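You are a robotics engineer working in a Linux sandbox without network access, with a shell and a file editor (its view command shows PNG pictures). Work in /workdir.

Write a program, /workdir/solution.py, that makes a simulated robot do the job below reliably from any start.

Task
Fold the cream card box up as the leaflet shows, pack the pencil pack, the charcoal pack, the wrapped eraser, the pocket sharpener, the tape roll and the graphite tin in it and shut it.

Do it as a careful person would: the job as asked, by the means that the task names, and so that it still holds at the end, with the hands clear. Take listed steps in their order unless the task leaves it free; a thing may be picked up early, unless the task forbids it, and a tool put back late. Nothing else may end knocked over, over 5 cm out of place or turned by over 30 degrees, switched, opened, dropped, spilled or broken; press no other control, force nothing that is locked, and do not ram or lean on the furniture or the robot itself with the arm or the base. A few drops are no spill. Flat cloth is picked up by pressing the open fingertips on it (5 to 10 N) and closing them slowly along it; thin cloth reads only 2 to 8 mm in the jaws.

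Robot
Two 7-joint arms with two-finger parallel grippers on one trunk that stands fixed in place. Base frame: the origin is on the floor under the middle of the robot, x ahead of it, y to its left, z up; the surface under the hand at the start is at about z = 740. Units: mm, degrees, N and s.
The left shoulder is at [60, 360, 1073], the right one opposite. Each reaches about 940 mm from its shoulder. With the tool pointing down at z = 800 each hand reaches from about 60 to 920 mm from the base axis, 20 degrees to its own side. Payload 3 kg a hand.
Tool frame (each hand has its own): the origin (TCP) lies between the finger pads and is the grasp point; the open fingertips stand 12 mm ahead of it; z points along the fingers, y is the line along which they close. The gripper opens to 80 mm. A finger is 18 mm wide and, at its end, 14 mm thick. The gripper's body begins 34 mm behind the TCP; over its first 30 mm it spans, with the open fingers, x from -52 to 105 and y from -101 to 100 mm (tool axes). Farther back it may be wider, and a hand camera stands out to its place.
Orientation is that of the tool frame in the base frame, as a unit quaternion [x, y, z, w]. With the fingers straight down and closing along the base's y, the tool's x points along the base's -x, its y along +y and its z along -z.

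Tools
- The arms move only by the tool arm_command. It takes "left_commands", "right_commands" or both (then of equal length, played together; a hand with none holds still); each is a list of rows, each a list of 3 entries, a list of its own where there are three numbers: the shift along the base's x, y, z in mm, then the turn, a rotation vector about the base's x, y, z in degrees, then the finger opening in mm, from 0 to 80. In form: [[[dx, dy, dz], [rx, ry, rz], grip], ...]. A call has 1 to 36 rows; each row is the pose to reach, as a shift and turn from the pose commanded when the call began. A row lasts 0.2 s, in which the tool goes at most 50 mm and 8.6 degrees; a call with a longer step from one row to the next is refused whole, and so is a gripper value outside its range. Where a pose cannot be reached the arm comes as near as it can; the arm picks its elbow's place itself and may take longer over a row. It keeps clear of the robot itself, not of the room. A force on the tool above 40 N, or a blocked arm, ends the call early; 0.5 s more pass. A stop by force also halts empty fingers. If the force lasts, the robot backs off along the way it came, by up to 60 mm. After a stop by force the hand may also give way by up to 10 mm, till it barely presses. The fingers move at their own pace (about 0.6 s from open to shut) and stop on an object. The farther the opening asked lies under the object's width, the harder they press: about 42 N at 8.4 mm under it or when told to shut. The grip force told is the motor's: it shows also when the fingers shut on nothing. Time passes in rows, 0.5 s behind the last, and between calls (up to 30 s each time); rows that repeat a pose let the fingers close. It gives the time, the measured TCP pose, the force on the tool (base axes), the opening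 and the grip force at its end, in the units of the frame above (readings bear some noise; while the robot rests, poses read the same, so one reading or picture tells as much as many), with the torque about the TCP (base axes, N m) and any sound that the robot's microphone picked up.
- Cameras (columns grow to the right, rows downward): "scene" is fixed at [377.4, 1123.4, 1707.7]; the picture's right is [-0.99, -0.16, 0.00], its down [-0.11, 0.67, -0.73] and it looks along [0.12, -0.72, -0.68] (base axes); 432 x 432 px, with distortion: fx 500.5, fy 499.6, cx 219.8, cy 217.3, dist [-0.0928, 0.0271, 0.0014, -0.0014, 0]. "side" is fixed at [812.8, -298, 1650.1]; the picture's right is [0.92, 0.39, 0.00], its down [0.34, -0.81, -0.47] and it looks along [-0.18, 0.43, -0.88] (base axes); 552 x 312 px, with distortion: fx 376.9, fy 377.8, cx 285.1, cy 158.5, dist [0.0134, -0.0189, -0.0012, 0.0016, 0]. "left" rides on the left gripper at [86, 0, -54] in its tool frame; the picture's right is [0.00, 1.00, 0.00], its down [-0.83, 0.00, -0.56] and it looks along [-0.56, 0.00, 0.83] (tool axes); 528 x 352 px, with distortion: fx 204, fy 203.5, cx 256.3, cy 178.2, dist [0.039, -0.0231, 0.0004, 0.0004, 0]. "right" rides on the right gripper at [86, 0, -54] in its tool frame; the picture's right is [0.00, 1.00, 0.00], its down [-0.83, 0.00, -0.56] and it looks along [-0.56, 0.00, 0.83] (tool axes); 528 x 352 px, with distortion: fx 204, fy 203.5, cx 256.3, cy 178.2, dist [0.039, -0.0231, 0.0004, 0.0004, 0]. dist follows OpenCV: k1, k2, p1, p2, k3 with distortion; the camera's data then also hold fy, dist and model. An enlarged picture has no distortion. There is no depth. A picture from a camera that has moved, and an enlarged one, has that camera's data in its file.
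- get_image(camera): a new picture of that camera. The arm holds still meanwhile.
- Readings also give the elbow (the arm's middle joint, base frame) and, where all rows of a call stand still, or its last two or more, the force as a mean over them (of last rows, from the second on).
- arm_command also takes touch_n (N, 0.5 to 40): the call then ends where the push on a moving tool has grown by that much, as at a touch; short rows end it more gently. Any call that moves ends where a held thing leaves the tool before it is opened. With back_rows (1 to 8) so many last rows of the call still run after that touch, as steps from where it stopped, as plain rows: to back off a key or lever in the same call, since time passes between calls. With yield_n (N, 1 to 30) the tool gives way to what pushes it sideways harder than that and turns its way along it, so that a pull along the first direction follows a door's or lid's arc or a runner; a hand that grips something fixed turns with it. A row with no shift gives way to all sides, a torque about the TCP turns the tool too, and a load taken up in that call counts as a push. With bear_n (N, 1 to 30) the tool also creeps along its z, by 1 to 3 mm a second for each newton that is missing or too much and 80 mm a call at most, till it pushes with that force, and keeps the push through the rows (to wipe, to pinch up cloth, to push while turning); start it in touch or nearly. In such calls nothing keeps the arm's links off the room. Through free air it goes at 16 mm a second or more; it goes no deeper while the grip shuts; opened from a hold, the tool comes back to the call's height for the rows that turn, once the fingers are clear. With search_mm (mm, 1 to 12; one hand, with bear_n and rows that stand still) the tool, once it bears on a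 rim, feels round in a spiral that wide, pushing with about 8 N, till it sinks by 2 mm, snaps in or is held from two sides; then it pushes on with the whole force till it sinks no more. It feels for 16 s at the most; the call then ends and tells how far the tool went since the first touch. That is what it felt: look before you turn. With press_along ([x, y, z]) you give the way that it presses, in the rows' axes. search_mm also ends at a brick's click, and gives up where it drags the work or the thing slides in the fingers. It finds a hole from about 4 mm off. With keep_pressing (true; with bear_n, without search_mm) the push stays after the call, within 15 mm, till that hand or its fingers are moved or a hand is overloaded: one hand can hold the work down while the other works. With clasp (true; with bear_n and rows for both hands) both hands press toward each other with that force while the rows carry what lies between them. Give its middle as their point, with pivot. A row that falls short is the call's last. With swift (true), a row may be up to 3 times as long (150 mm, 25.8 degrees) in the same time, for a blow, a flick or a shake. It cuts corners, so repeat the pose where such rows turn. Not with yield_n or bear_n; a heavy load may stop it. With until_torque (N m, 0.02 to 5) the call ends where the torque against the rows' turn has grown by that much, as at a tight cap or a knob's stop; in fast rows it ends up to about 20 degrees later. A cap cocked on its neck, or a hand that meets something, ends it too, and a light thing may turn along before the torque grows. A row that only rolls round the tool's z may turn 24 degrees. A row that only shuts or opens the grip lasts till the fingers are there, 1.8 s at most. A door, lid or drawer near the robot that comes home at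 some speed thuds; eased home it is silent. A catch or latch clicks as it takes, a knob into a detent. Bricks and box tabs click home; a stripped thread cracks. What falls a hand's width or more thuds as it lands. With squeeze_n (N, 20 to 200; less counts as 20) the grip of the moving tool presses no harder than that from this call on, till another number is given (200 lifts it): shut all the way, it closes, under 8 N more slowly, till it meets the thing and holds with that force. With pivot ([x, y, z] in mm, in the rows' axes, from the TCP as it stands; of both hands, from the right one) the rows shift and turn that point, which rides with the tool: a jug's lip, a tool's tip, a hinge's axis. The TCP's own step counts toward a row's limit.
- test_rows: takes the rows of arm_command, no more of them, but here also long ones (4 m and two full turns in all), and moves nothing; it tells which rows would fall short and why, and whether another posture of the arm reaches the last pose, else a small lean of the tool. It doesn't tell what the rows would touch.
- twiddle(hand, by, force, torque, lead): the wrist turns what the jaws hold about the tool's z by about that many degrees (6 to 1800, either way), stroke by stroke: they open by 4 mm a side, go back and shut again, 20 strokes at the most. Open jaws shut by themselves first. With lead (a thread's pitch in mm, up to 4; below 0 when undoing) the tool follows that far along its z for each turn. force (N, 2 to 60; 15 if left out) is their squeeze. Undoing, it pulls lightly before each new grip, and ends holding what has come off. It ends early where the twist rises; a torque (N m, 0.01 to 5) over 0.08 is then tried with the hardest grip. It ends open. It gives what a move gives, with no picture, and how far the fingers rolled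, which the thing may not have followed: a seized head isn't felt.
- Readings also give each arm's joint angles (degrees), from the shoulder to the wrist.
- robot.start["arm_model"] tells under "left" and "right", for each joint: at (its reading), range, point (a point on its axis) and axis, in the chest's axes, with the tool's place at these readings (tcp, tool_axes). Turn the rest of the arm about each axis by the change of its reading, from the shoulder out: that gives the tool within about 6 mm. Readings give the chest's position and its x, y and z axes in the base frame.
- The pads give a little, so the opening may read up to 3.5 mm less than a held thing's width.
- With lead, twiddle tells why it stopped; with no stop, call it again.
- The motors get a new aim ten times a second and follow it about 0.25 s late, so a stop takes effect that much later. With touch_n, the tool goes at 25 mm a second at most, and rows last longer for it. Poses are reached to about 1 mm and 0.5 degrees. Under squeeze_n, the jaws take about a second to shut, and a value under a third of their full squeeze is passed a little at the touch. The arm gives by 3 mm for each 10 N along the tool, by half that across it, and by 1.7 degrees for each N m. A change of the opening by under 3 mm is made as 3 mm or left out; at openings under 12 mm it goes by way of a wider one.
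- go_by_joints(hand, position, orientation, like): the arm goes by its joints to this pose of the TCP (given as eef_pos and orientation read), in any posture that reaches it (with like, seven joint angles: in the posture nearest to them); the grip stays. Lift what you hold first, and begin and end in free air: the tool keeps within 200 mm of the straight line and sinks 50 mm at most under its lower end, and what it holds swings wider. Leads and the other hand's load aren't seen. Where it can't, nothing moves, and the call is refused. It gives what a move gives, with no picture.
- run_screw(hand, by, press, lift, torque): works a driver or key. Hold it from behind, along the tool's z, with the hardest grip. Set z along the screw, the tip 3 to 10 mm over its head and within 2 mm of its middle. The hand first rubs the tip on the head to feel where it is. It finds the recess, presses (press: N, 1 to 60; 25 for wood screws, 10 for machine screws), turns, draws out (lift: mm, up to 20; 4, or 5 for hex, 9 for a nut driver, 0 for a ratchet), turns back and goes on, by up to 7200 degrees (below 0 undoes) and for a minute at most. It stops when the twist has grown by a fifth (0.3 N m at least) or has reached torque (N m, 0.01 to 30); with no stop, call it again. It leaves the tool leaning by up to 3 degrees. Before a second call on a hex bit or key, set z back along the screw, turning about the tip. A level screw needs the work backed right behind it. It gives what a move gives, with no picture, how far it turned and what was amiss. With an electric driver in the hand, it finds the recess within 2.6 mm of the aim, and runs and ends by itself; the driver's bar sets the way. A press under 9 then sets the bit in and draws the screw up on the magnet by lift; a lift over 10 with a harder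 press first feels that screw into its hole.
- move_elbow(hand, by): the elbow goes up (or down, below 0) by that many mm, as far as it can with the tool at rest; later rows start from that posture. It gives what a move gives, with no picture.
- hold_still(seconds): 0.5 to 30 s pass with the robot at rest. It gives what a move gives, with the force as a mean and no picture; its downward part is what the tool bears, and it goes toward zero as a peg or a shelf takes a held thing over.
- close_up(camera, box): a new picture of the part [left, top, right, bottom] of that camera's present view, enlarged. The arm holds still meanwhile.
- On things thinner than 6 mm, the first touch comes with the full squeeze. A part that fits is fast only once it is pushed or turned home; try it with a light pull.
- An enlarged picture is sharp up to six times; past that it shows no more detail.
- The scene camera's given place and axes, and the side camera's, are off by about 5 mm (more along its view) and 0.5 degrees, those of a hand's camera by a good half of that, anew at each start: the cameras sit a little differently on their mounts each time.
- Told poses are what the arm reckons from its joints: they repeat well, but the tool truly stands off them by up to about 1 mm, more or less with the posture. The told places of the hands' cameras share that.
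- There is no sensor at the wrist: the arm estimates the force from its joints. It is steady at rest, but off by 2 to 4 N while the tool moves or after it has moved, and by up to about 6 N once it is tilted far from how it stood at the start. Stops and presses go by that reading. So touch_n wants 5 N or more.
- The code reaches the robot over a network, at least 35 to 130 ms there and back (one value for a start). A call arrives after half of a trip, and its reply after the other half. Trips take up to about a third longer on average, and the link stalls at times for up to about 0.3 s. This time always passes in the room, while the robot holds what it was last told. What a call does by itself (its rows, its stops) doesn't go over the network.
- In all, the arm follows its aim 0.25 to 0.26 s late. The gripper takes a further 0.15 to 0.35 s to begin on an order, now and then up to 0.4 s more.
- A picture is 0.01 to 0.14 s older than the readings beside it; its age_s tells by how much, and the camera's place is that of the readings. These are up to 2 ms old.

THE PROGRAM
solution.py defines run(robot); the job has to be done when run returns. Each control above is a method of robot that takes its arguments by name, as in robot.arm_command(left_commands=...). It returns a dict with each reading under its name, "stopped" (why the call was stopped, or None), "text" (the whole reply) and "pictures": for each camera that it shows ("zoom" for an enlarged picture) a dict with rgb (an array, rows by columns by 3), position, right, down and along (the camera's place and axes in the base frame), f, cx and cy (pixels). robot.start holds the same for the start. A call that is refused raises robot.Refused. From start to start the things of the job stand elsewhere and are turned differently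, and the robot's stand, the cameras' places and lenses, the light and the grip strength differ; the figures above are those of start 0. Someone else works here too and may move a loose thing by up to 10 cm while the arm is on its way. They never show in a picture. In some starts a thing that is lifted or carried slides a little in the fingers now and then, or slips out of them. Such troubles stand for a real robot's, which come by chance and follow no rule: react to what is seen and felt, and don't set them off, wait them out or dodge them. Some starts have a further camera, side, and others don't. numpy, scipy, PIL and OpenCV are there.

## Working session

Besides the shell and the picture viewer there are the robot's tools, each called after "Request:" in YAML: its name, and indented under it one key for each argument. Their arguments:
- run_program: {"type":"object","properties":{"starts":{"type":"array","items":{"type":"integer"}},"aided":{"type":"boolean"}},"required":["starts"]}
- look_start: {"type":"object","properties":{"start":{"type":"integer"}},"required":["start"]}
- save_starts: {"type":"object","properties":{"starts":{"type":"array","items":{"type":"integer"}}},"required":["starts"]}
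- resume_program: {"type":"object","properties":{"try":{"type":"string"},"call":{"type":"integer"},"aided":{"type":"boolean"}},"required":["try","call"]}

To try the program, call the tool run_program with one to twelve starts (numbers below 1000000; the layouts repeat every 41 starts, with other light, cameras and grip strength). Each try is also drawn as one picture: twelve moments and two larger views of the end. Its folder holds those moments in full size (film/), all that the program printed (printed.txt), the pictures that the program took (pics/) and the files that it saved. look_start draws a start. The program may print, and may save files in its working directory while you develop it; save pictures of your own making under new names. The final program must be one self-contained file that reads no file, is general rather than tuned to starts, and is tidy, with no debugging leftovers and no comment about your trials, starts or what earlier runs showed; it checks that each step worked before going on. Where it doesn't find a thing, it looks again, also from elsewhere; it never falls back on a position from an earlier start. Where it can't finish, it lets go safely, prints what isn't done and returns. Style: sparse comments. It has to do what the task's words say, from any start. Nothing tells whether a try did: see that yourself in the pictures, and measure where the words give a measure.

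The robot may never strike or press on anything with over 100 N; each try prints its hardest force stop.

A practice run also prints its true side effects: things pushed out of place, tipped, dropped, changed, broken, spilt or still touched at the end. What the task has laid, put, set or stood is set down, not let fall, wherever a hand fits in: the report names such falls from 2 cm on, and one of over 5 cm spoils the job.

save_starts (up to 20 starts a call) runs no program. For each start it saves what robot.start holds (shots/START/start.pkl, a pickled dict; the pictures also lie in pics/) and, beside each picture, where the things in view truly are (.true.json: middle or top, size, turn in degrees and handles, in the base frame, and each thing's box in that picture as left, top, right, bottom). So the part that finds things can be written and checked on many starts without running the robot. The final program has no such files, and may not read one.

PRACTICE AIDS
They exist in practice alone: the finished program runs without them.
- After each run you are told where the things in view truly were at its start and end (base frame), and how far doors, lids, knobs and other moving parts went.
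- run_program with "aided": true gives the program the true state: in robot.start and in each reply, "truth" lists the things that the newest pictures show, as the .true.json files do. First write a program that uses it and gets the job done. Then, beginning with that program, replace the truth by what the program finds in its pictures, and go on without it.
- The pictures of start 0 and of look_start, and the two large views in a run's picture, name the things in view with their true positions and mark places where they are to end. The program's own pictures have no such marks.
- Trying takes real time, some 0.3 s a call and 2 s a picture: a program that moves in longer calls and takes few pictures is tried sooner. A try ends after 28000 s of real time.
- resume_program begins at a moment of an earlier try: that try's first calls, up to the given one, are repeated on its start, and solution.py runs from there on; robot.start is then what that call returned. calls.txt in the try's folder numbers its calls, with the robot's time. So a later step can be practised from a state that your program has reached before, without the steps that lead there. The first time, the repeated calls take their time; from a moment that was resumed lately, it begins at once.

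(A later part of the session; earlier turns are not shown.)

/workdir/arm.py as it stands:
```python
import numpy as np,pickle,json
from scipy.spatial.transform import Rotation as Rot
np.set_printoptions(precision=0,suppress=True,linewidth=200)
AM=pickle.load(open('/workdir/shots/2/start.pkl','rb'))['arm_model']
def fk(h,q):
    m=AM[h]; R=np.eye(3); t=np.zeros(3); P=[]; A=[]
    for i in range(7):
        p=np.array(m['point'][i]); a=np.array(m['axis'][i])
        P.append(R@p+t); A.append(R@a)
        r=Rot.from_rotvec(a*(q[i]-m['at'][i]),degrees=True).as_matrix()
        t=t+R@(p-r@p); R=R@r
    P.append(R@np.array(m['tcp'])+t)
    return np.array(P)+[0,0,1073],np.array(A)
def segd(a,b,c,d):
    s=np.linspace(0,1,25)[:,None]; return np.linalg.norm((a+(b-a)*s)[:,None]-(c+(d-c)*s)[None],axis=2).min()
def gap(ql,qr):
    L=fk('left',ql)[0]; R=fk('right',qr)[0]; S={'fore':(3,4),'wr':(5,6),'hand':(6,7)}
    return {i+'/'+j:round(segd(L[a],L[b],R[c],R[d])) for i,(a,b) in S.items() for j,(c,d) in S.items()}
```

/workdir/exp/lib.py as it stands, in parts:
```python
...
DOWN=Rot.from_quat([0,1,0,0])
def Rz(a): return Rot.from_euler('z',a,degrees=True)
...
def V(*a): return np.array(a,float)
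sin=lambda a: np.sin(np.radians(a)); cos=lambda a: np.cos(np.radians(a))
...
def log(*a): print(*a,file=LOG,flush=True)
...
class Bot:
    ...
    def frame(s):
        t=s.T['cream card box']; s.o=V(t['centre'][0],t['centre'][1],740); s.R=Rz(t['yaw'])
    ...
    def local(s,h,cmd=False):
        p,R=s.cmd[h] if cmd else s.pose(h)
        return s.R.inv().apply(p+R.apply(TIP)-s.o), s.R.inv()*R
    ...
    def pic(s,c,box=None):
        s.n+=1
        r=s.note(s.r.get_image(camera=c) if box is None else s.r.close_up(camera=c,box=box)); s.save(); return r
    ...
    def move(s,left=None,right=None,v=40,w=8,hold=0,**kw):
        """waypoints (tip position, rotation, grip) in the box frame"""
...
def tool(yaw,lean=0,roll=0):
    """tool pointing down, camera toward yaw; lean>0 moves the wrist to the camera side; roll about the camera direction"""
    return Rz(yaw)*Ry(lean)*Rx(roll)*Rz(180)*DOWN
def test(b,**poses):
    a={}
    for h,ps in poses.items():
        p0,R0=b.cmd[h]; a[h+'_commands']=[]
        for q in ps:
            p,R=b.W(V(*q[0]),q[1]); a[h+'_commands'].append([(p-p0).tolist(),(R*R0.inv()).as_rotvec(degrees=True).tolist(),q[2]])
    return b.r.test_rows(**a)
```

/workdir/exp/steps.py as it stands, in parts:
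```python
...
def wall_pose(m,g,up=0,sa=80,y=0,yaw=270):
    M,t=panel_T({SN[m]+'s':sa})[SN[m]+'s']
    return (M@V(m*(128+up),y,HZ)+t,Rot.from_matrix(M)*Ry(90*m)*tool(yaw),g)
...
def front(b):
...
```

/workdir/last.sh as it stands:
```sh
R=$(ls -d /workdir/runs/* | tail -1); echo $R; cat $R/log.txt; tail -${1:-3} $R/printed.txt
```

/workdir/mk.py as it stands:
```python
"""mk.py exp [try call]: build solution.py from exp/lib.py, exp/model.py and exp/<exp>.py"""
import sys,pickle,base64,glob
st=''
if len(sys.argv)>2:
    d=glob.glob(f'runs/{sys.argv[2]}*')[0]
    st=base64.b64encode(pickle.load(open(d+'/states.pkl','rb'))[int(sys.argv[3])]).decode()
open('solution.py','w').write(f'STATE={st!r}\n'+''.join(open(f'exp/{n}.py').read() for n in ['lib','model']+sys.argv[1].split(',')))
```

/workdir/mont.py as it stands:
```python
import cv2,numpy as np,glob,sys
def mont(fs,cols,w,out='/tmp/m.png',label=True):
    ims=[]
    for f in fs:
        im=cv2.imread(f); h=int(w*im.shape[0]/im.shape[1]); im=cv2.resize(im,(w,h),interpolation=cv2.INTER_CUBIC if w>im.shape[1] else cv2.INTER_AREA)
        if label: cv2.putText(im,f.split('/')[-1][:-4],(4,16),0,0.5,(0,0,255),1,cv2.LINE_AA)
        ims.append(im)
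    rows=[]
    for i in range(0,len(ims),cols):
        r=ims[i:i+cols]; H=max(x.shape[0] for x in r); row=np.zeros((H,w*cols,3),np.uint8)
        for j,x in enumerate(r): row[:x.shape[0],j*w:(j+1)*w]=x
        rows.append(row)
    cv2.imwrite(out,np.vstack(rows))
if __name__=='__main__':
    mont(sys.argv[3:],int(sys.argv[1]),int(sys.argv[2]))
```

Request:
resume_program:
  try: "025_start2"
  call: 106
  aided: true

```text
start 2: the program crashed; ended at 230 s after 4 calls; force stops 0; side effects: none; picture: runs/026_start2/film.png
truly, at the start (base frame, mm): cream card box middle [540.0, 159.0, 741.0], turned -94.0 degrees; pencil pack middle [459.0, -186.0, 753.0], turned 105.0 degrees; cream card box inside top [542.0, 159.0, 743.0], turned -94.0 degrees; charcoal pack middle [521.0, -179.0, 753.0], turned 105.0 degrees; wrapped eraser middle [590.0, -200.0, 753.0], turned 105.0 degrees; pocket sharpener middle [565.0, -108.0, 755.0], turned 105.0 degrees; tape roll middle [652.0, -184.0, 754.0], turned 105.0 degrees; graphite tin middle [627.0, -91.0, 754.0], turned 105.0 degrees; cream card box back wall middle [640.0, 152.0, 741.0], turned to -0.0 degrees (shut 90.0, open 0.0); goods tray middle [551.0, -161.0, 746.0], turned 105.0 degrees; cream card box lid middle [735.0, 147.0, 741.0], turned to 0.0 degrees (shut 90.0, open 0.0); cream card box left back ear middle [647.0, 277.0, 741.0], turned to 0.0 degrees (shut 90.0, open 0.0); cream card box right back ear middle [632.0, 28.0, 741.0], turned to 0.0 degrees (shut 90.0, open 0.0); cream card box left side middle [548.0, 284.0, 741.0], turned to 0.0 degrees (shut 90.0, open 0.0); cream card box right side middle [532.0, 34.0, 741.0], turned to 0.0 degrees (shut 90.0, open 0.0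); cream card box left lid wing middle [745.0, 261.0, 741.0], turned to 0.0 degrees (shut 90.0, open 0.0)
truly, at the end (base frame, mm): cream card box middle [540.0, 157.0, 742.0], turned -93.0 degrees; pencil pack middle [459.0, -186.0, 753.0], turned 105.0 degrees; cream card box inside top [542.0, 156.0, 743.0], turned -93.0 degrees; charcoal pack middle [521.0, -179.0, 753.0], turned 105.0 degrees; wrapped eraser middle [590.0, -200.0, 753.0], turned 105.0 degrees; pocket sharpener middle [565.0, -108.0, 755.0], turned 105.0 degrees; tape roll middle [652.0, -184.0, 754.0], turned 105.0 degrees; graphite tin middle [627.0, -91.0, 754.0], turned 105.0 degrees; cream card box left back ear middle [622.0, 236.0, 772.0], turned to 81.5 degrees (shut 90.0, open 0.0); cream card box back wall middle [640.0, 151.0, 742.0], turned to -0.0 degrees (shut 90.0, open 0.0); cream card box right back ear middle [613.0, 68.0, 772.0], turned to 81.6 degrees (shut 90.0, open 0.0); cream card box left side middle [546.0, 265.0, 764.0], turned to 71.9 degrees (shut 90.0, open 0.0); cream card box inner wall middle [387.0, 164.0, 742.0], turned to -0.0 degrees (shut 90.0, open 0.0); cream card box wall top middle [413.0, 163.0, 742.0], turned to -0.0 degrees (shut 90.0, open 0.0); cream card box front wall middle [440.0, 162.0, 742.0], turned to 0.1 degrees (shut 90.0, open 0.0); cream card box left front ear middle [467.0, 242.0, 773.0], turned to 81.3 degrees (shut 90.0, open 0.0)
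truly, parts that move: cream card box back wall turns from 90 (shut) to 0 (open) degrees: -0 at the start, -0 to 0.1 on the way, -0 at the end; cream card box lid turns from 90 (shut) to 0 (open) degrees: 0 at the start, 0 to 0 on the way, 0 at the end; cream card box left back ear turns from 90 (shut) to 0 (open) degrees: 0 at the start, 0 to 81.5 on the way, 81.5 at the end; cream card box right back ear turns from 90 (shut) to 0 (open) degrees: 0 at the start, 0 to 151.8 on the way, 81.6 at the end; cream card box left side turns from 90 (shut) to 0 (open) degrees: 0 at the start, 0 to 79.9 on the way, 71.9 at the end; cream card box right side turns from 90 (shut) to 0 (open) degrees: 0 at the start, 0 to 82.2 on the way, 71.1 at the end; cream card box left lid wing turns from 90 (shut) to 0 (open) degrees: 0 at the start, 0 to 0 on the way, 0 at the end; cream card box left front ear turns from 90 (shut) to 0 (open) degrees: 81.4 at the start, 81.3 to 81.4 on the way, 81.3 at the end
Traceback (most recent call last):
  File "solution.py", line 282, in run
    front(b)
    ~~~~~^^^
  File "solution.py", line 269, in front
    press(b,'left',(-34,85,2.8),HOLDF[1],80,28,(0,-6))
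    ~~~~~^^^^^^^^^^^^^^^^^^^^^^^^^^^^^^^^^^^^^^^^^^^^^
  File "solution.py", line 191, in press
    b.move(**{h:(V(*p)+V(0,0,14),R,g)},hold=2); f0=b.F(h)
    ~~~~~~^^^^^^^^^^^^^^^^^^^^^^^^^^^^^^^^^^^^
  File "solution.py", line 90, in move
    if s.strict and not kw.get('touch_n'): s.st('halt'); s.q(); s.pic('scene'); raise SystemError('halt')
                                                                                ^^^^^^^^^^^^^^^^^^^^^^^^^
SystemError: halt
```

```bash
cd /workdir; sh last.sh
```

```text
/workdir/runs/026_start2
     q [-35, 32, 54, 118, -38, 45, -51] [270, 425, 1314] [42, 25, 17, 111, -11, 45, -22] [198, -205, 1325]
   >> left hand out of reach, approached as far as the arm can: row 2 (row 2: the arm would meet the other arm; short by 33.0 mm and 0.0 degrees)
109 halt       L[-33.7  84.7 116.7][1.1 0.7 0.9] R[   0.  -150.   150.4][-0.8  1.7  1.1] box[0. 0. 2.]0/0 LB=81.5 RB=81.6 Ls=71.9 LF=81.3
     q [-50, 63, 75, 115, -72, 65, -34] [310, 529, 1198] [42, 25, 17, 111, -10, 45, -22] [198, -205, 1325]
    if s.strict and not kw.get('touch_n'): s.st('halt'); s.q(); s.pic('scene'); raise SystemError('halt')
                                                                                ^^^^^^^^^^^^^^^^^^^^^^^^^
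SystemError: halt
```

```bash
cd /workdir; python3 - <<'EOF'
from arm import *
for l in open('runs/026_start2/replies.txt'):
    r=json.loads(l)
    if r['n'] in (107,109):
        g=gap(r['left_joint angles'],r['right_joint angles']); print('    ',g)
        print(fk('left',r['left_joint angles'])[0][3:],'\n',fk('right',r['right_joint angles'])[0][3:]); 
EOF
grep -l "test" runs/*/solution.py | head -20 | tr '\n' ' '; python3 mont.py 2 600 runs/026_start2/pics/*scene.png runs/024_start2/pics/*scene.png
```

```text
     {'fore/fore': 246, 'fore/wr': 206, 'fore/hand': 206, 'wr/fore': 256, 'wr/wr': 205, 'wr/hand': 205, 'hand/fore': 307, 'hand/wr': 232, 'hand/hand': 232}
[[ 271.  425. 1314.]
 [ 551.  246. 1105.]
 [ 551.  246. 1105.]
 [ 621.  186. 1002.]
 [ 626.  186.  902.]] 
 [[ 198. -205. 1325.]
 [ 352.   85. 1109.]
 [ 352.   85. 1109.]
 [ 390.  165. 1002.]
 [ 390.  165.  902.]]
     {'fore/fore': 281, 'fore/wr': 214, 'fore/hand': 214, 'wr/fore': 284, 'wr/wr': 213, 'wr/hand': 213, 'hand/fore': 320, 'hand/wr': 234, 'hand/hand': 232}
[[ 310.  529. 1198.]
 [ 570.  263. 1073.]
 [ 570.  263. 1073.]
 [ 621.  187.  968.]
 [ 626.  187.  868.]] 
 [[ 198. -205. 1325.]
 [ 352.   85. 1109.]
 [ 352.   85. 1109.]
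 [ 390.  165. 1003.]
 [ 390.  165.  903.]]
runs/014_start2/solution.py runs/015_start2/solution.py runs/016_start2/solution.py runs/017_start2/solution.py runs/018_start2/solution.py runs/019_start2/solution.py runs/020_start2/solution.py runs/021_start2/solution.py runs/022_start2/solution.py runs/023_start2/solution.py runs/024_start2/solution.py runs/025_start2/solution.py runs/026_start2/solution.py 
```

View /tmp/m.png

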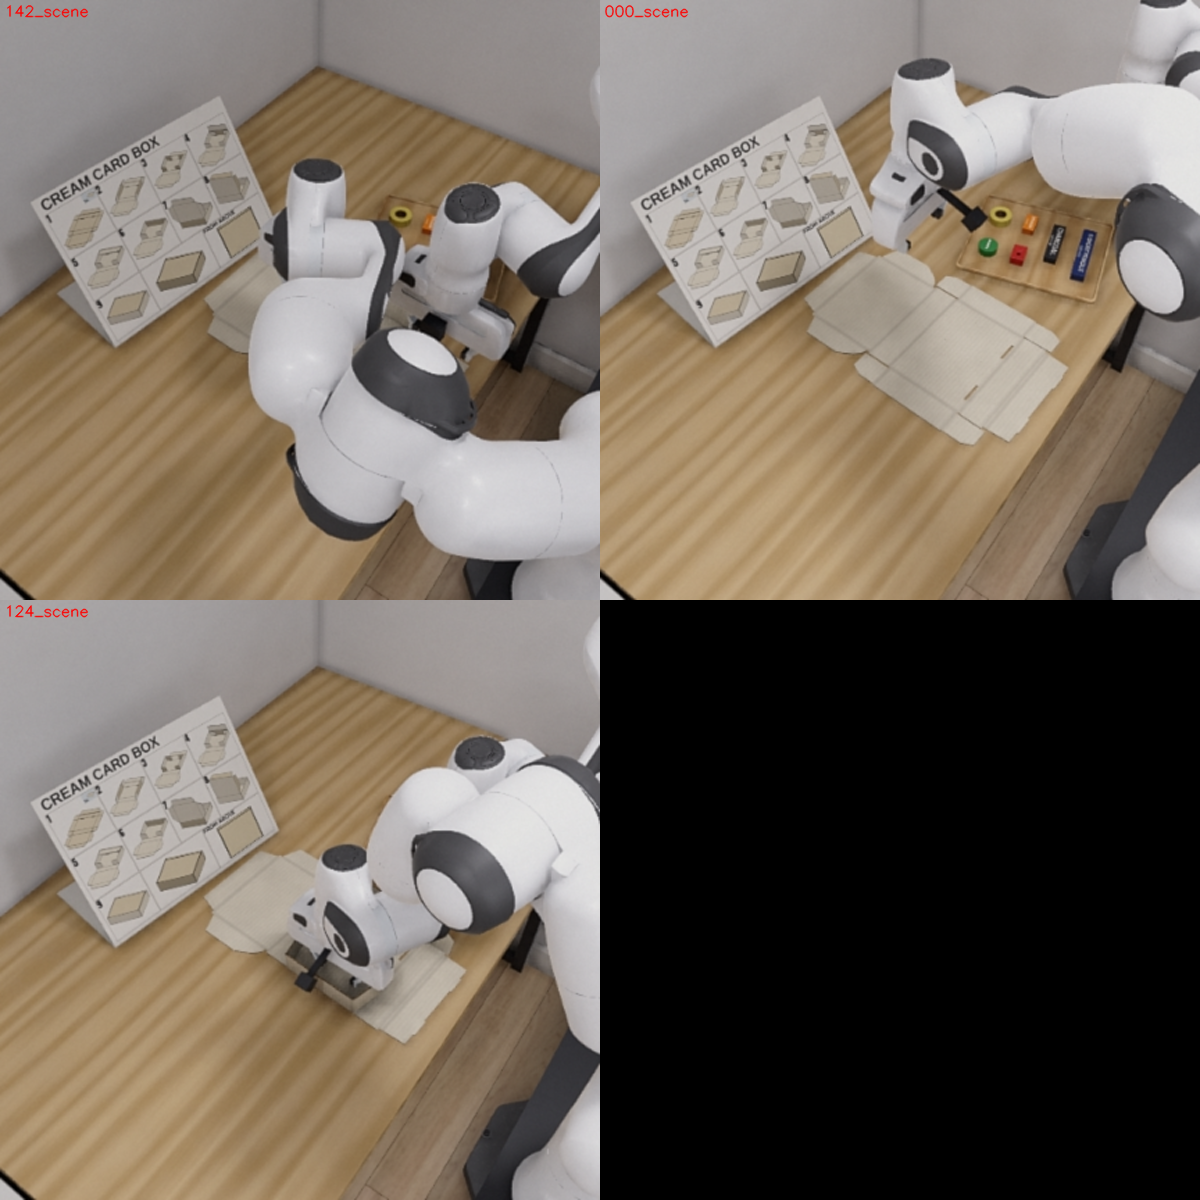

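```bash
cd /workdir
cat > exp/e7.py <<'EOF'
import re
def run(robot):
    b=Bot(robot)
    first=True
    for c in ((520,160),(600,230),(480,30)):
        for lean in (0,15):
            out=[]
            for phi in range(0,181,15):
                u=V(cos(phi),sin(phi),0); C=V(*c,20); D=list(range(360,39,-10))
                ax=np.cross(V(0,0,1),u)
                L=[(C+u*d/2,Rot.from_rotvec(ax*lean,degrees=True)*DOWN,80) for d in D]
                R=[(C-u*d/2,Rot.from_rotvec(-ax*lean,degrees=True)*DOWN,80) for d in D]
                L=[(C+V(0,200,100),DOWN,80),(L[0][0]+V(0,0,50),DOWN,80)]+L; R=[(C+V(0,-200,100),DOWN,80),(R[0][0]+V(0,0,50),DOWN,80)]+R
                t=test(b,left=L,right=R)['text']
                if first: log(t); first=False
                rows=[int(x) for x in re.findall(r'row (\d+)',t)]
                k=min(rows) if rows else 99
                out.append(f"{phi}:{D[k-3] if 3<=k<len(D)+3 else 'r%d'%k}{'' if 'other arm' in t else '*'}")
            log(c,lean,' '.join(out))
EOF
python3 mk.py e7
```

```text
(no output)
```

Request:
run_program:
  starts: [2]
  aided: true

```text
start 2: the program ran to its end; ended at 7 s after 78 calls; force stops 0; side effects: none; picture: runs/027_start2/film.png
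truly, at the start (base frame, mm): cream card box middle [540.0, 159.0, 741.0], turned -94.0 degrees; pencil pack middle [459.0, -186.0, 753.0], turned 105.0 degrees; cream card box inside top [542.0, 159.0, 743.0], turned -94.0 degrees; charcoal pack middle [521.0, -179.0, 753.0], turned 105.0 degrees; wrapped eraser middle [590.0, -200.0, 753.0], turned 105.0 degrees; pocket sharpener middle [565.0, -108.0, 755.0], turned 105.0 degrees; tape roll middle [652.0, -184.0, 754.0], turned 105.0 degrees; graphite tin middle [627.0, -91.0, 754.0], turned 105.0 degrees; cream card box back wall middle [640.0, 152.0, 741.0], turned to -0.0 degrees (shut 90.0, open 0.0); goods tray middle [551.0, -161.0, 746.0], turned 105.0 degrees; cream card box lid middle [735.0, 147.0, 741.0], turned to 0.0 degrees (shut 90.0, open 0.0); cream card box left back ear middle [647.0, 277.0, 741.0], turned to 0.0 degrees (shut 90.0, open 0.0); cream card box right back ear middle [632.0, 28.0, 741.0], turned to 0.0 degrees (shut 90.0, open 0.0); cream card box left side middle [548.0, 284.0, 741.0], turned to 0.0 degrees (shut 90.0, open 0.0); cream card box right side middle [532.0, 34.0, 741.0], turned to 0.0 degrees (shut 90.0, open 0.0); cream card box left lid wing middle [745.0, 261.0, 741.0], turned to 0.0 degrees (shut 90.0, open 0.0)
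truly, at the end (base frame, mm): cream card box middle [540.0, 159.0, 741.0], turned -94.0 degrees; pencil pack middle [459.0, -186.0, 753.0], turned 105.0 degrees; cream card box inside top [542.0, 159.0, 743.0], turned -94.0 degrees; charcoal pack middle [521.0, -179.0, 753.0], turned 105.0 degrees; wrapped eraser middle [590.0, -200.0, 753.0], turned 105.0 degrees; pocket sharpener middle [565.0, -108.0, 755.0], turned 105.0 degrees; tape roll middle [652.0, -184.0, 754.0], turned 105.0 degrees; graphite tin middle [627.0, -91.0, 754.0], turned 105.0 degrees; cream card box back wall middle [640.0, 152.0, 741.0], turned to -0.0 degrees (shut 90.0, open 0.0); goods tray middle [551.0, -161.0, 746.0], turned 105.0 degrees; cream card box lid middle [735.0, 147.0, 741.0], turned to 0.0 degrees (shut 90.0, open 0.0); cream card box left back ear middle [647.0, 277.0, 741.0], turned to 0.0 degrees (shut 90.0, open 0.0); cream card box right back ear middle [632.0, 28.0, 741.0], turned to 0.0 degrees (shut 90.0, open 0.0); cream card box left side middle [548.0, 284.0, 741.0], turned to 0.0 degrees (shut 90.0, open 0.0); cream card box right side middle [532.0, 34.0, 741.0], turned to 0.0 degrees (shut 90.0, open 0.0); cream card box left lid wing middle [745.0, 261.0, 741.0], turned to 0.0 degrees (shut 90.0, open 0.0)
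truly, parts that move: cream card box back wall turns from 90 (shut) to 0 (open) degrees: -0 at the start, -0 to -0 on the way, -0 at the end; cream card box lid turns from 90 (shut) to 0 (open) degrees: 0 at the start, 0 to 0 on the way, 0 at the end; cream card box left back ear turns from 90 (shut) to 0 (open) degrees: 0 at the start, 0 to 0 on the way, 0 at the end; cream card box right back ear turns from 90 (shut) to 0 (open) degrees: 0 at the start, 0 to 0 on the way, 0 at the end; cream card box left side turns from 90 (shut) to 0 (open) degrees: 0 at the start, 0 to 0 on the way, 0 at the end; cream card box right side turns from 90 (shut) to 0 (open) degrees: 0 at the start, 0 to 0 on the way, 0 at the end; cream card box left lid wing turns from 90 (shut) to 0 (open) degrees: 0 at the start, 0 to 0 on the way, 0 at the end
```

```bash
cd /workdir; sh last.sh | cut -c1-900
```

```text
/workdir/runs/027_start2
every row is in reach
(520, 160) 0 0:r99* 15:r99* 30:r99* 45:r99* 60:r99* 75:r99* 90:r99* 105:r99* 120:r99* 135:r99* 150:160 165:r99* 180:r2*
(520, 160) 15 0:r99* 15:r99* 30:r99* 45:r99* 60:r99* 75:r99* 90:r99* 105:r99* 120:r99* 135:r99* 150:60 165:360* 180:r2*
(600, 230) 0 0:r99* 15:180 30:r99* 45:r99* 60:r99* 75:r99* 90:r99* 105:r99* 120:r99* 135:r2* 150:r2 165:r2 180:r2
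(600, 230) 15 0:r99* 15:r99* 30:r99* 45:r99* 60:r99* 75:r99* 90:r99* 105:r99* 120:r99* 135:r2* 150:r2* 165:r2* 180:r2*
(480, 30) 0 0:r99* 15:r99* 30:r99* 45:r99* 60:100 75:r99* 90:r99* 105:r99* 120:r99* 135:r99* 150:r99* 165:200 180:220
(480, 30) 15 0:r99* 15:r99* 30:r99* 45:r99* 60:r99* 75:r99* 90:r99* 105:r99* 120:r99* 135:50 150:r99* 165:90 180:r99*
```

```bash
cd /workdir
cat >> arm.py <<'EOF'
def caps(h,q):
    P,A=fk(h,q); n=A[5]*(-1 if h=='left' else 1); f=A[4]*np.sign(A[4]@(P[4]-P[3])); z=(P[7]-P[6])/100
    return {'bulge':(P[5]-n*10,P[5]+n*80,52),'slim':(P[5]+n*85,P[5]+n*60-f*190,38),'fore':(P[5]-f*200,P[5]-f*390,62),
            'col':(P[6]-z*150,P[6]-z*20,47),'neck':(P[5],P[6]-z*107,50)}
def sd2(a,b,c,d):
    s=np.linspace(0,1,9)[:,None]; p=a+(b-a)*s; t=np.clip((p-c)@(d-c)/((d-c)@(d-c)),0,1)[:,None]
    return np.linalg.norm(p-c-t*(d-c),axis=1).min()
def clear(ql,qr):
    L=caps('left',ql); R=caps('right',qr)
    return min((round(sd2(a[0],a[1],b[0],b[1])-a[2]-b[2]),i,j) for i,a in L.items() for j,b in R.items())
def fkR(h,q):
    m=AM[h]; R=np.eye(3)
    for i in range(7): R=R@Rot.from_rotvec(np.array(m['axis'][i])*(q[i]-m['at'][i]),degrees=True).as_matrix()
    return R@np.array(m['tool_axes']).T
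def ik(h,p,R,q3=10,q0=None):
    """tcp p, rotation matrix R, with joint 3 fixed"""
    q=np.array(q0 if q0 is not None else [15,25,q3,115,0,45,0],float); q[2]=q3; idx=[0,1,3,4,5,6]
    for i in range(60):
        P,A=fk(h,q); e=np.r_[p-P[7],200*Rot.from_matrix(R@fkR(h,q).T).as_rotvec()]
        if np.linalg.norm(e)<.3: q[6]=(q[6]+225)%360-225; return q
        J=np.array([np.r_[np.cross(A[k],P[7]-P[k]),200*A[k]] for k in idx]).T
        d=np.degrees(J.T@np.linalg.solve(J@J.T+100*np.eye(6),e)); q[idx]+=d*min(1,15/np.abs(d).max())
    return None
EOF
python3 - <<'EOF'
from arm import *
for f in ('025','026'):
  for l in open(f'runs/{f}_start2/replies.txt'):
    r=json.loads(l)
    if r['n'] in (80,95,99,107,109,113,116,117): print(f,r['n'],clear(r['left_joint angles'],r['right_joint angles']))
D=Rot.from_quat([0,1,0,0])
for c in ((520,160),(600,230),(480,30)):
  for q3 in (10,30):
    out=[]
    for phi in range(0,181,15):
        u=np.array([np.cos(np.radians(phi)),np.sin(np.radians(phi)),0]); C=np.array([*c,770.])
        ql=qr=None
        for d in range(300,80,-10):
            ql=ik('left',C+u*d/2,D.as_matrix(),q3,ql); qr=ik('right',C-u*d/2,D.as_matrix(),q3,qr)
            if ql is None or qr is None: continue
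            if clear(ql,qr)[0]<12: break
        out.append(f'{phi}:{d}')
    print(c,q3,' '.join(out))
EOF
```

```text
025 80 (105, 'bulge', 'bulge')
025 95 (78, 'bulge', 'col')
025 99 (39, 'bulge', 'neck')
025 107 (16, 'neck', 'bulge')
025 109 (49, 'col', 'bulge')
025 113 (42, 'neck', 'bulge')
025 116 (31, 'neck', 'bulge')
025 117 (28, 'col', 'bulge')
026 107 (8, 'bulge', 'neck')
026 109 (26, 'bulge', 'col')
(520, 160) 10 0:240 15:230 30:220 45:200 60:160 75:120 90:120 105:120 120:120 135:130 150:180 165:210 180:230
(520, 160) 30 0:230 15:220 30:200 45:150 60:110 75:110 90:110 105:110 120:110 135:110 150:150 165:200 180:220
(600, 230) 10 0:250 15:250 30:230 45:220 60:190 75:150 90:150 105:150 120:150 135:150 150:90 165:90 180:90
(600, 230) 30 0:260 15:230 30:220 45:190 60:140 75:110 90:110 105:110 120:110 135:130 150:90 165:90 180:90
(480, 30) 10 0:230 15:220 30:200 45:170 60:110 75:110 90:110 105:110 120:110 135:150 150:190 165:220 180:230
(480, 30) 30 0:220 15:200 30:160 45:110 60:110 75:110 90:110 105:110 120:110 135:110 150:150 165:190 180:220
```

```bash
cd /workdir
python3 - <<'EOF'
s=open('exp/steps.py').read()
s+='''
def slide(b,h,x,y,yaw,v=20,w=5):
    """carry the gripped box to a new pose in the base frame"""
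    p,R=b.local(h,True); y0=b.R.as_euler('zyx',degrees=True)[0]; d=b.R.inv().apply(V(x,y,740)-b.o); n=int(abs(yaw-y0)/5)+1
    b.move(**{h:[(d*k/n+Rz((yaw-y0)*k/n).apply(p),Rz((yaw-y0)*k/n)*R) for k in range(1,n+1)]},v=v,w=w,hold=1)
    b.o=V(x,y,740); b.R=Rz(yaw); b.st('slid'); b.q()
'''
open('exp/steps.py','w').write(s)
EOF
cat > exp/e6.py <<'EOF'
def run(robot):
    b=Bot(robot); b.frame()
    b.move(left=((-130,0,130),tool(180),50),right=((250,-60,200),tool(300),80))
    b.move(left=[wall_pose(-1,50,100,yaw=90),wall_pose(-1,50,yaw=90)],v=25); b.move(left=wall_pose(-1,0,yaw=90),hold=3); b.st('held')
    slide(b,'left',540,260,-93); slide(b,'left',520,270,0)
    b.move(left=wall_pose(-1,50,yaw=90),hold=2); b.move(left=wall_pose(-1,50,100,yaw=90),v=25); b.st('free'); b.frame()
    front(b)
    b.move(left=((0,120,200),tool(90),80),right=((0,-120,200),tool(270),80)); b.pic('left'); b.pic('right'); b.pic('scene'); b.st('end')
EOF
python3 mk.py steps,e6 025 106
```

```text
(no output)
```

Request:
resume_program:
  try: "025_start2"
  call: 106
  aided: true

```text
start 2: the program crashed; ended at 257 s after 15 calls; force stops 0; side effects: set box is still touched; picture: runs/028_start2/film.png
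truly, at the start (base frame, mm): cream card box middle [540.0, 159.0, 741.0], turned -94.0 degrees; pencil pack middle [459.0, -186.0, 753.0], turned 105.0 degrees; cream card box inside top [542.0, 159.0, 743.0], turned -94.0 degrees; charcoal pack middle [521.0, -179.0, 753.0], turned 105.0 degrees; wrapped eraser middle [590.0, -200.0, 753.0], turned 105.0 degrees; pocket sharpener middle [565.0, -108.0, 755.0], turned 105.0 degrees; tape roll middle [652.0, -184.0, 754.0], turned 105.0 degrees; graphite tin middle [627.0, -91.0, 754.0], turned 105.0 degrees; cream card box back wall middle [640.0, 152.0, 741.0], turned to -0.0 degrees (shut 90.0, open 0.0); goods tray middle [551.0, -161.0, 746.0], turned 105.0 degrees; cream card box lid middle [735.0, 147.0, 741.0], turned to 0.0 degrees (shut 90.0, open 0.0); cream card box left back ear middle [647.0, 277.0, 741.0], turned to 0.0 degrees (shut 90.0, open 0.0); cream card box right back ear middle [632.0, 28.0, 741.0], turned to 0.0 degrees (shut 90.0, open 0.0); cream card box left side middle [548.0, 284.0, 741.0], turned to 0.0 degrees (shut 90.0, open 0.0); cream card box right side middle [532.0, 34.0, 741.0], turned to 0.0 degrees (shut 90.0, open 0.0); cream card box left lid wing middle [745.0, 261.0, 741.0], turned to 0.0 degrees (shut 90.0, open 0.0)
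truly, at the end (base frame, mm): cream card box middle [519.0, 269.0, 741.0], turned 0.0 degrees; pencil pack middle [459.0, -186.0, 753.0], turned 105.0 degrees; cream card box inside top [519.0, 271.0, 743.0], turned 0.0 degrees; charcoal pack middle [521.0, -179.0, 753.0], turned 105.0 degrees; wrapped eraser middle [590.0, -200.0, 753.0], turned 105.0 degrees; pocket sharpener middle [565.0, -108.0, 755.0], turned 105.0 degrees; tape roll middle [652.0, -184.0, 754.0], turned 105.0 degrees; graphite tin middle [627.0, -91.0, 754.0], turned 105.0 degrees; cream card box back wall middle [519.0, 370.0, 741.0], turned to 0.0 degrees (shut 90.0, open 0.0); cream card box left back ear middle [435.0, 347.0, 772.0], turned to 81.4 degrees (shut 90.0, open 0.0); cream card box left side middle [410.0, 269.0, 764.0], turned to 71.9 degrees (shut 90.0, open 0.0); cream card box lid middle [519.0, 465.0, 742.0], turned to -0.0 degrees (shut 90.0, open 0.0); cream card box right back ear middle [604.0, 347.0, 772.0], turned to 81.2 degrees (shut 90.0, open 0.0); cream card box inner wall middle [519.0, 116.0, 742.0], turned to 0.0 degrees (shut 90.0, open 0.0); cream card box wall top middle [519.0, 142.0, 742.0], turned to 0.0 degrees (shut 90.0, open 0.0); cream card box front wall middle [519.0, 169.0, 742.0], turned to 0.0 degrees (shut 90.0, open 0.0)
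truly, parts that move: cream card box back wall turns from 90 (shut) to 0 (open) degrees: -0 at the start, -0 to -0 on the way, 0 at the end; cream card box lid turns from 90 (shut) to 0 (open) degrees: 0 at the start, 0 to 0 on the way, -0 at the end; cream card box left back ear turns from 90 (shut) to 0 (open) degrees: 0 at the start, 0 to 81.5 on the way, 81.4 at the end; cream card box right back ear turns from 90 (shut) to 0 (open) degrees: 0 at the start, 0 to 81.6 on the way, 81.2 at the end; cream card box left side turns from 90 (shut) to 0 (open) degrees: 0 at the start, 0 to 79.8 on the way, 71.9 at the end; cream card box right side turns from 90 (shut) to 0 (open) degrees: 0 at the start, 0 to 71.1 on the way, 71.1 at the end; cream card box left lid wing turns from 90 (shut) to 0 (open) degrees: 0 at the start, 0 to 0.2 on the way, 0.2 at the end; cream card box left front ear turns from 90 (shut) to 0 (open) degrees: 81.3 at the start, 81.2 to 81.3 on the way, 81.2 at the end
Traceback (most recent call last):
  File "solution.py", line 292, in run
    front(b)
    ~~~~~^^^
  File "solution.py", line 271, in front
    if lift(b,'right',(0,-76.5,0),V(0,-1,0),98,tool(0),12+2*i,36): break
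       ~~~~^^^^^^^^^^^^^^^^^^^^^^^^^^^^^^^^^^^^^^^^^^^^^^^^^^^^^^
  File "solution.py", line 202, in lift
    b.move(**{h:P(L+8,12)},hold=2); f0=b.F(h)
    ~~~~~~^^^^^^^^^^^^^^^^^^^^^^^^
  File "solution.py", line 90, in move
    if s.strict and not kw.get('touch_n'): s.st('halt'); s.q(); s.pic('scene'); raise SystemError('halt')
                                                                                ^^^^^^^^^^^^^^^^^^^^^^^^^
SystemError: halt
```

```bash
cd /workdir; sh last.sh
```

```text
/workdir/runs/028_start2
109 held       L[-106.2    0.2   28.1][1.1 0.7 2.8] R[250.4 -60.1 200.2][-0.4  0.9 -1. ] box[0. 0. 1.]0/0 Ls=79.8 LB=81.4 LF=81.3 Lw=0.2
110 slid       L[-105.7   -0.    28. ][1.7 1.1 3.3] R[353.3 -54.7 200.2][-0.3  0.9 -1.2] box[ 1.1 -0.9  1. ]0/0 Ls=79.4 LB=81.4 LF=81.3 Lw=0.2
     q [-28, 26, 23, 138, 0, 19, -190] [260, 429, 1322] [27, 0, 7, 138, 0, 42, 7] [128, -315, 1389]
111 slid       L[-106.7   -0.2   28.2][0.8 0.2 4.1] R[ -53.1 -360.1  200.2][ 1.9  0.7 -1.2] box[-1.  0.  2.]0/0 Ls=79.7 LB=81.4 LF=81.2 Lw=0.2
     q [13, 18, 15, 160, 55, -11, -118] [224, 300, 1349] [27, 0, 7, 138, 0, 42, 7] [128, -315, 1389]
113 free       L[-123.3   -0.7  125.9][ 0.8  0.6 -0.2] R[ -52.7 -359.9  200. ][ 1.3 -0.1 -0.1] box[-1.  0.  2.]0/0 Ls=71.9 LF=81.2 LB=81.4
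     q [98, 34, -91, 148, 48, 45, -32] [117, 174, 1336] [24, 34, 26, 100, -19, 51, -122] [264, -232, 1293]
119 press      L[-34.2  84.6   3.8][-2.1  5.  28.4] R[  -0.6 -150.6  150.6][ 0.   0.1 -1.7] box[0. 0. 1.]0/0 LB=81.4 Ls=71.9 RB=81.2 Lw=0.2
   >> right hand out of reach, approached as far as the arm can: row 2 (row 2: the arm would meet the other arm; short by 27.0 mm and 0.0 degrees)
120 halt       L[-34.2  84.6   3.8][-1.1  5.2 28. ] R[  -0.3 -148.   109.3][1.9 0.8 0.2] box[ 0. -1.  1.]0/0 LB=81.4 Ls=71.9 RB=81.2
     q [31, 26, -21, 146, 42, 12, -30] [255, 278, 1322] [24, 38, 25, 100, -20, 46, -122] [277, -225, 1276]
    if s.strict and not kw.get('touch_n'): s.st('halt'); s.q(); s.pic('scene'); raise SystemError('halt')
                                                                                ^^^^^^^^^^^^^^^^^^^^^^^^^
SystemError: halt
```

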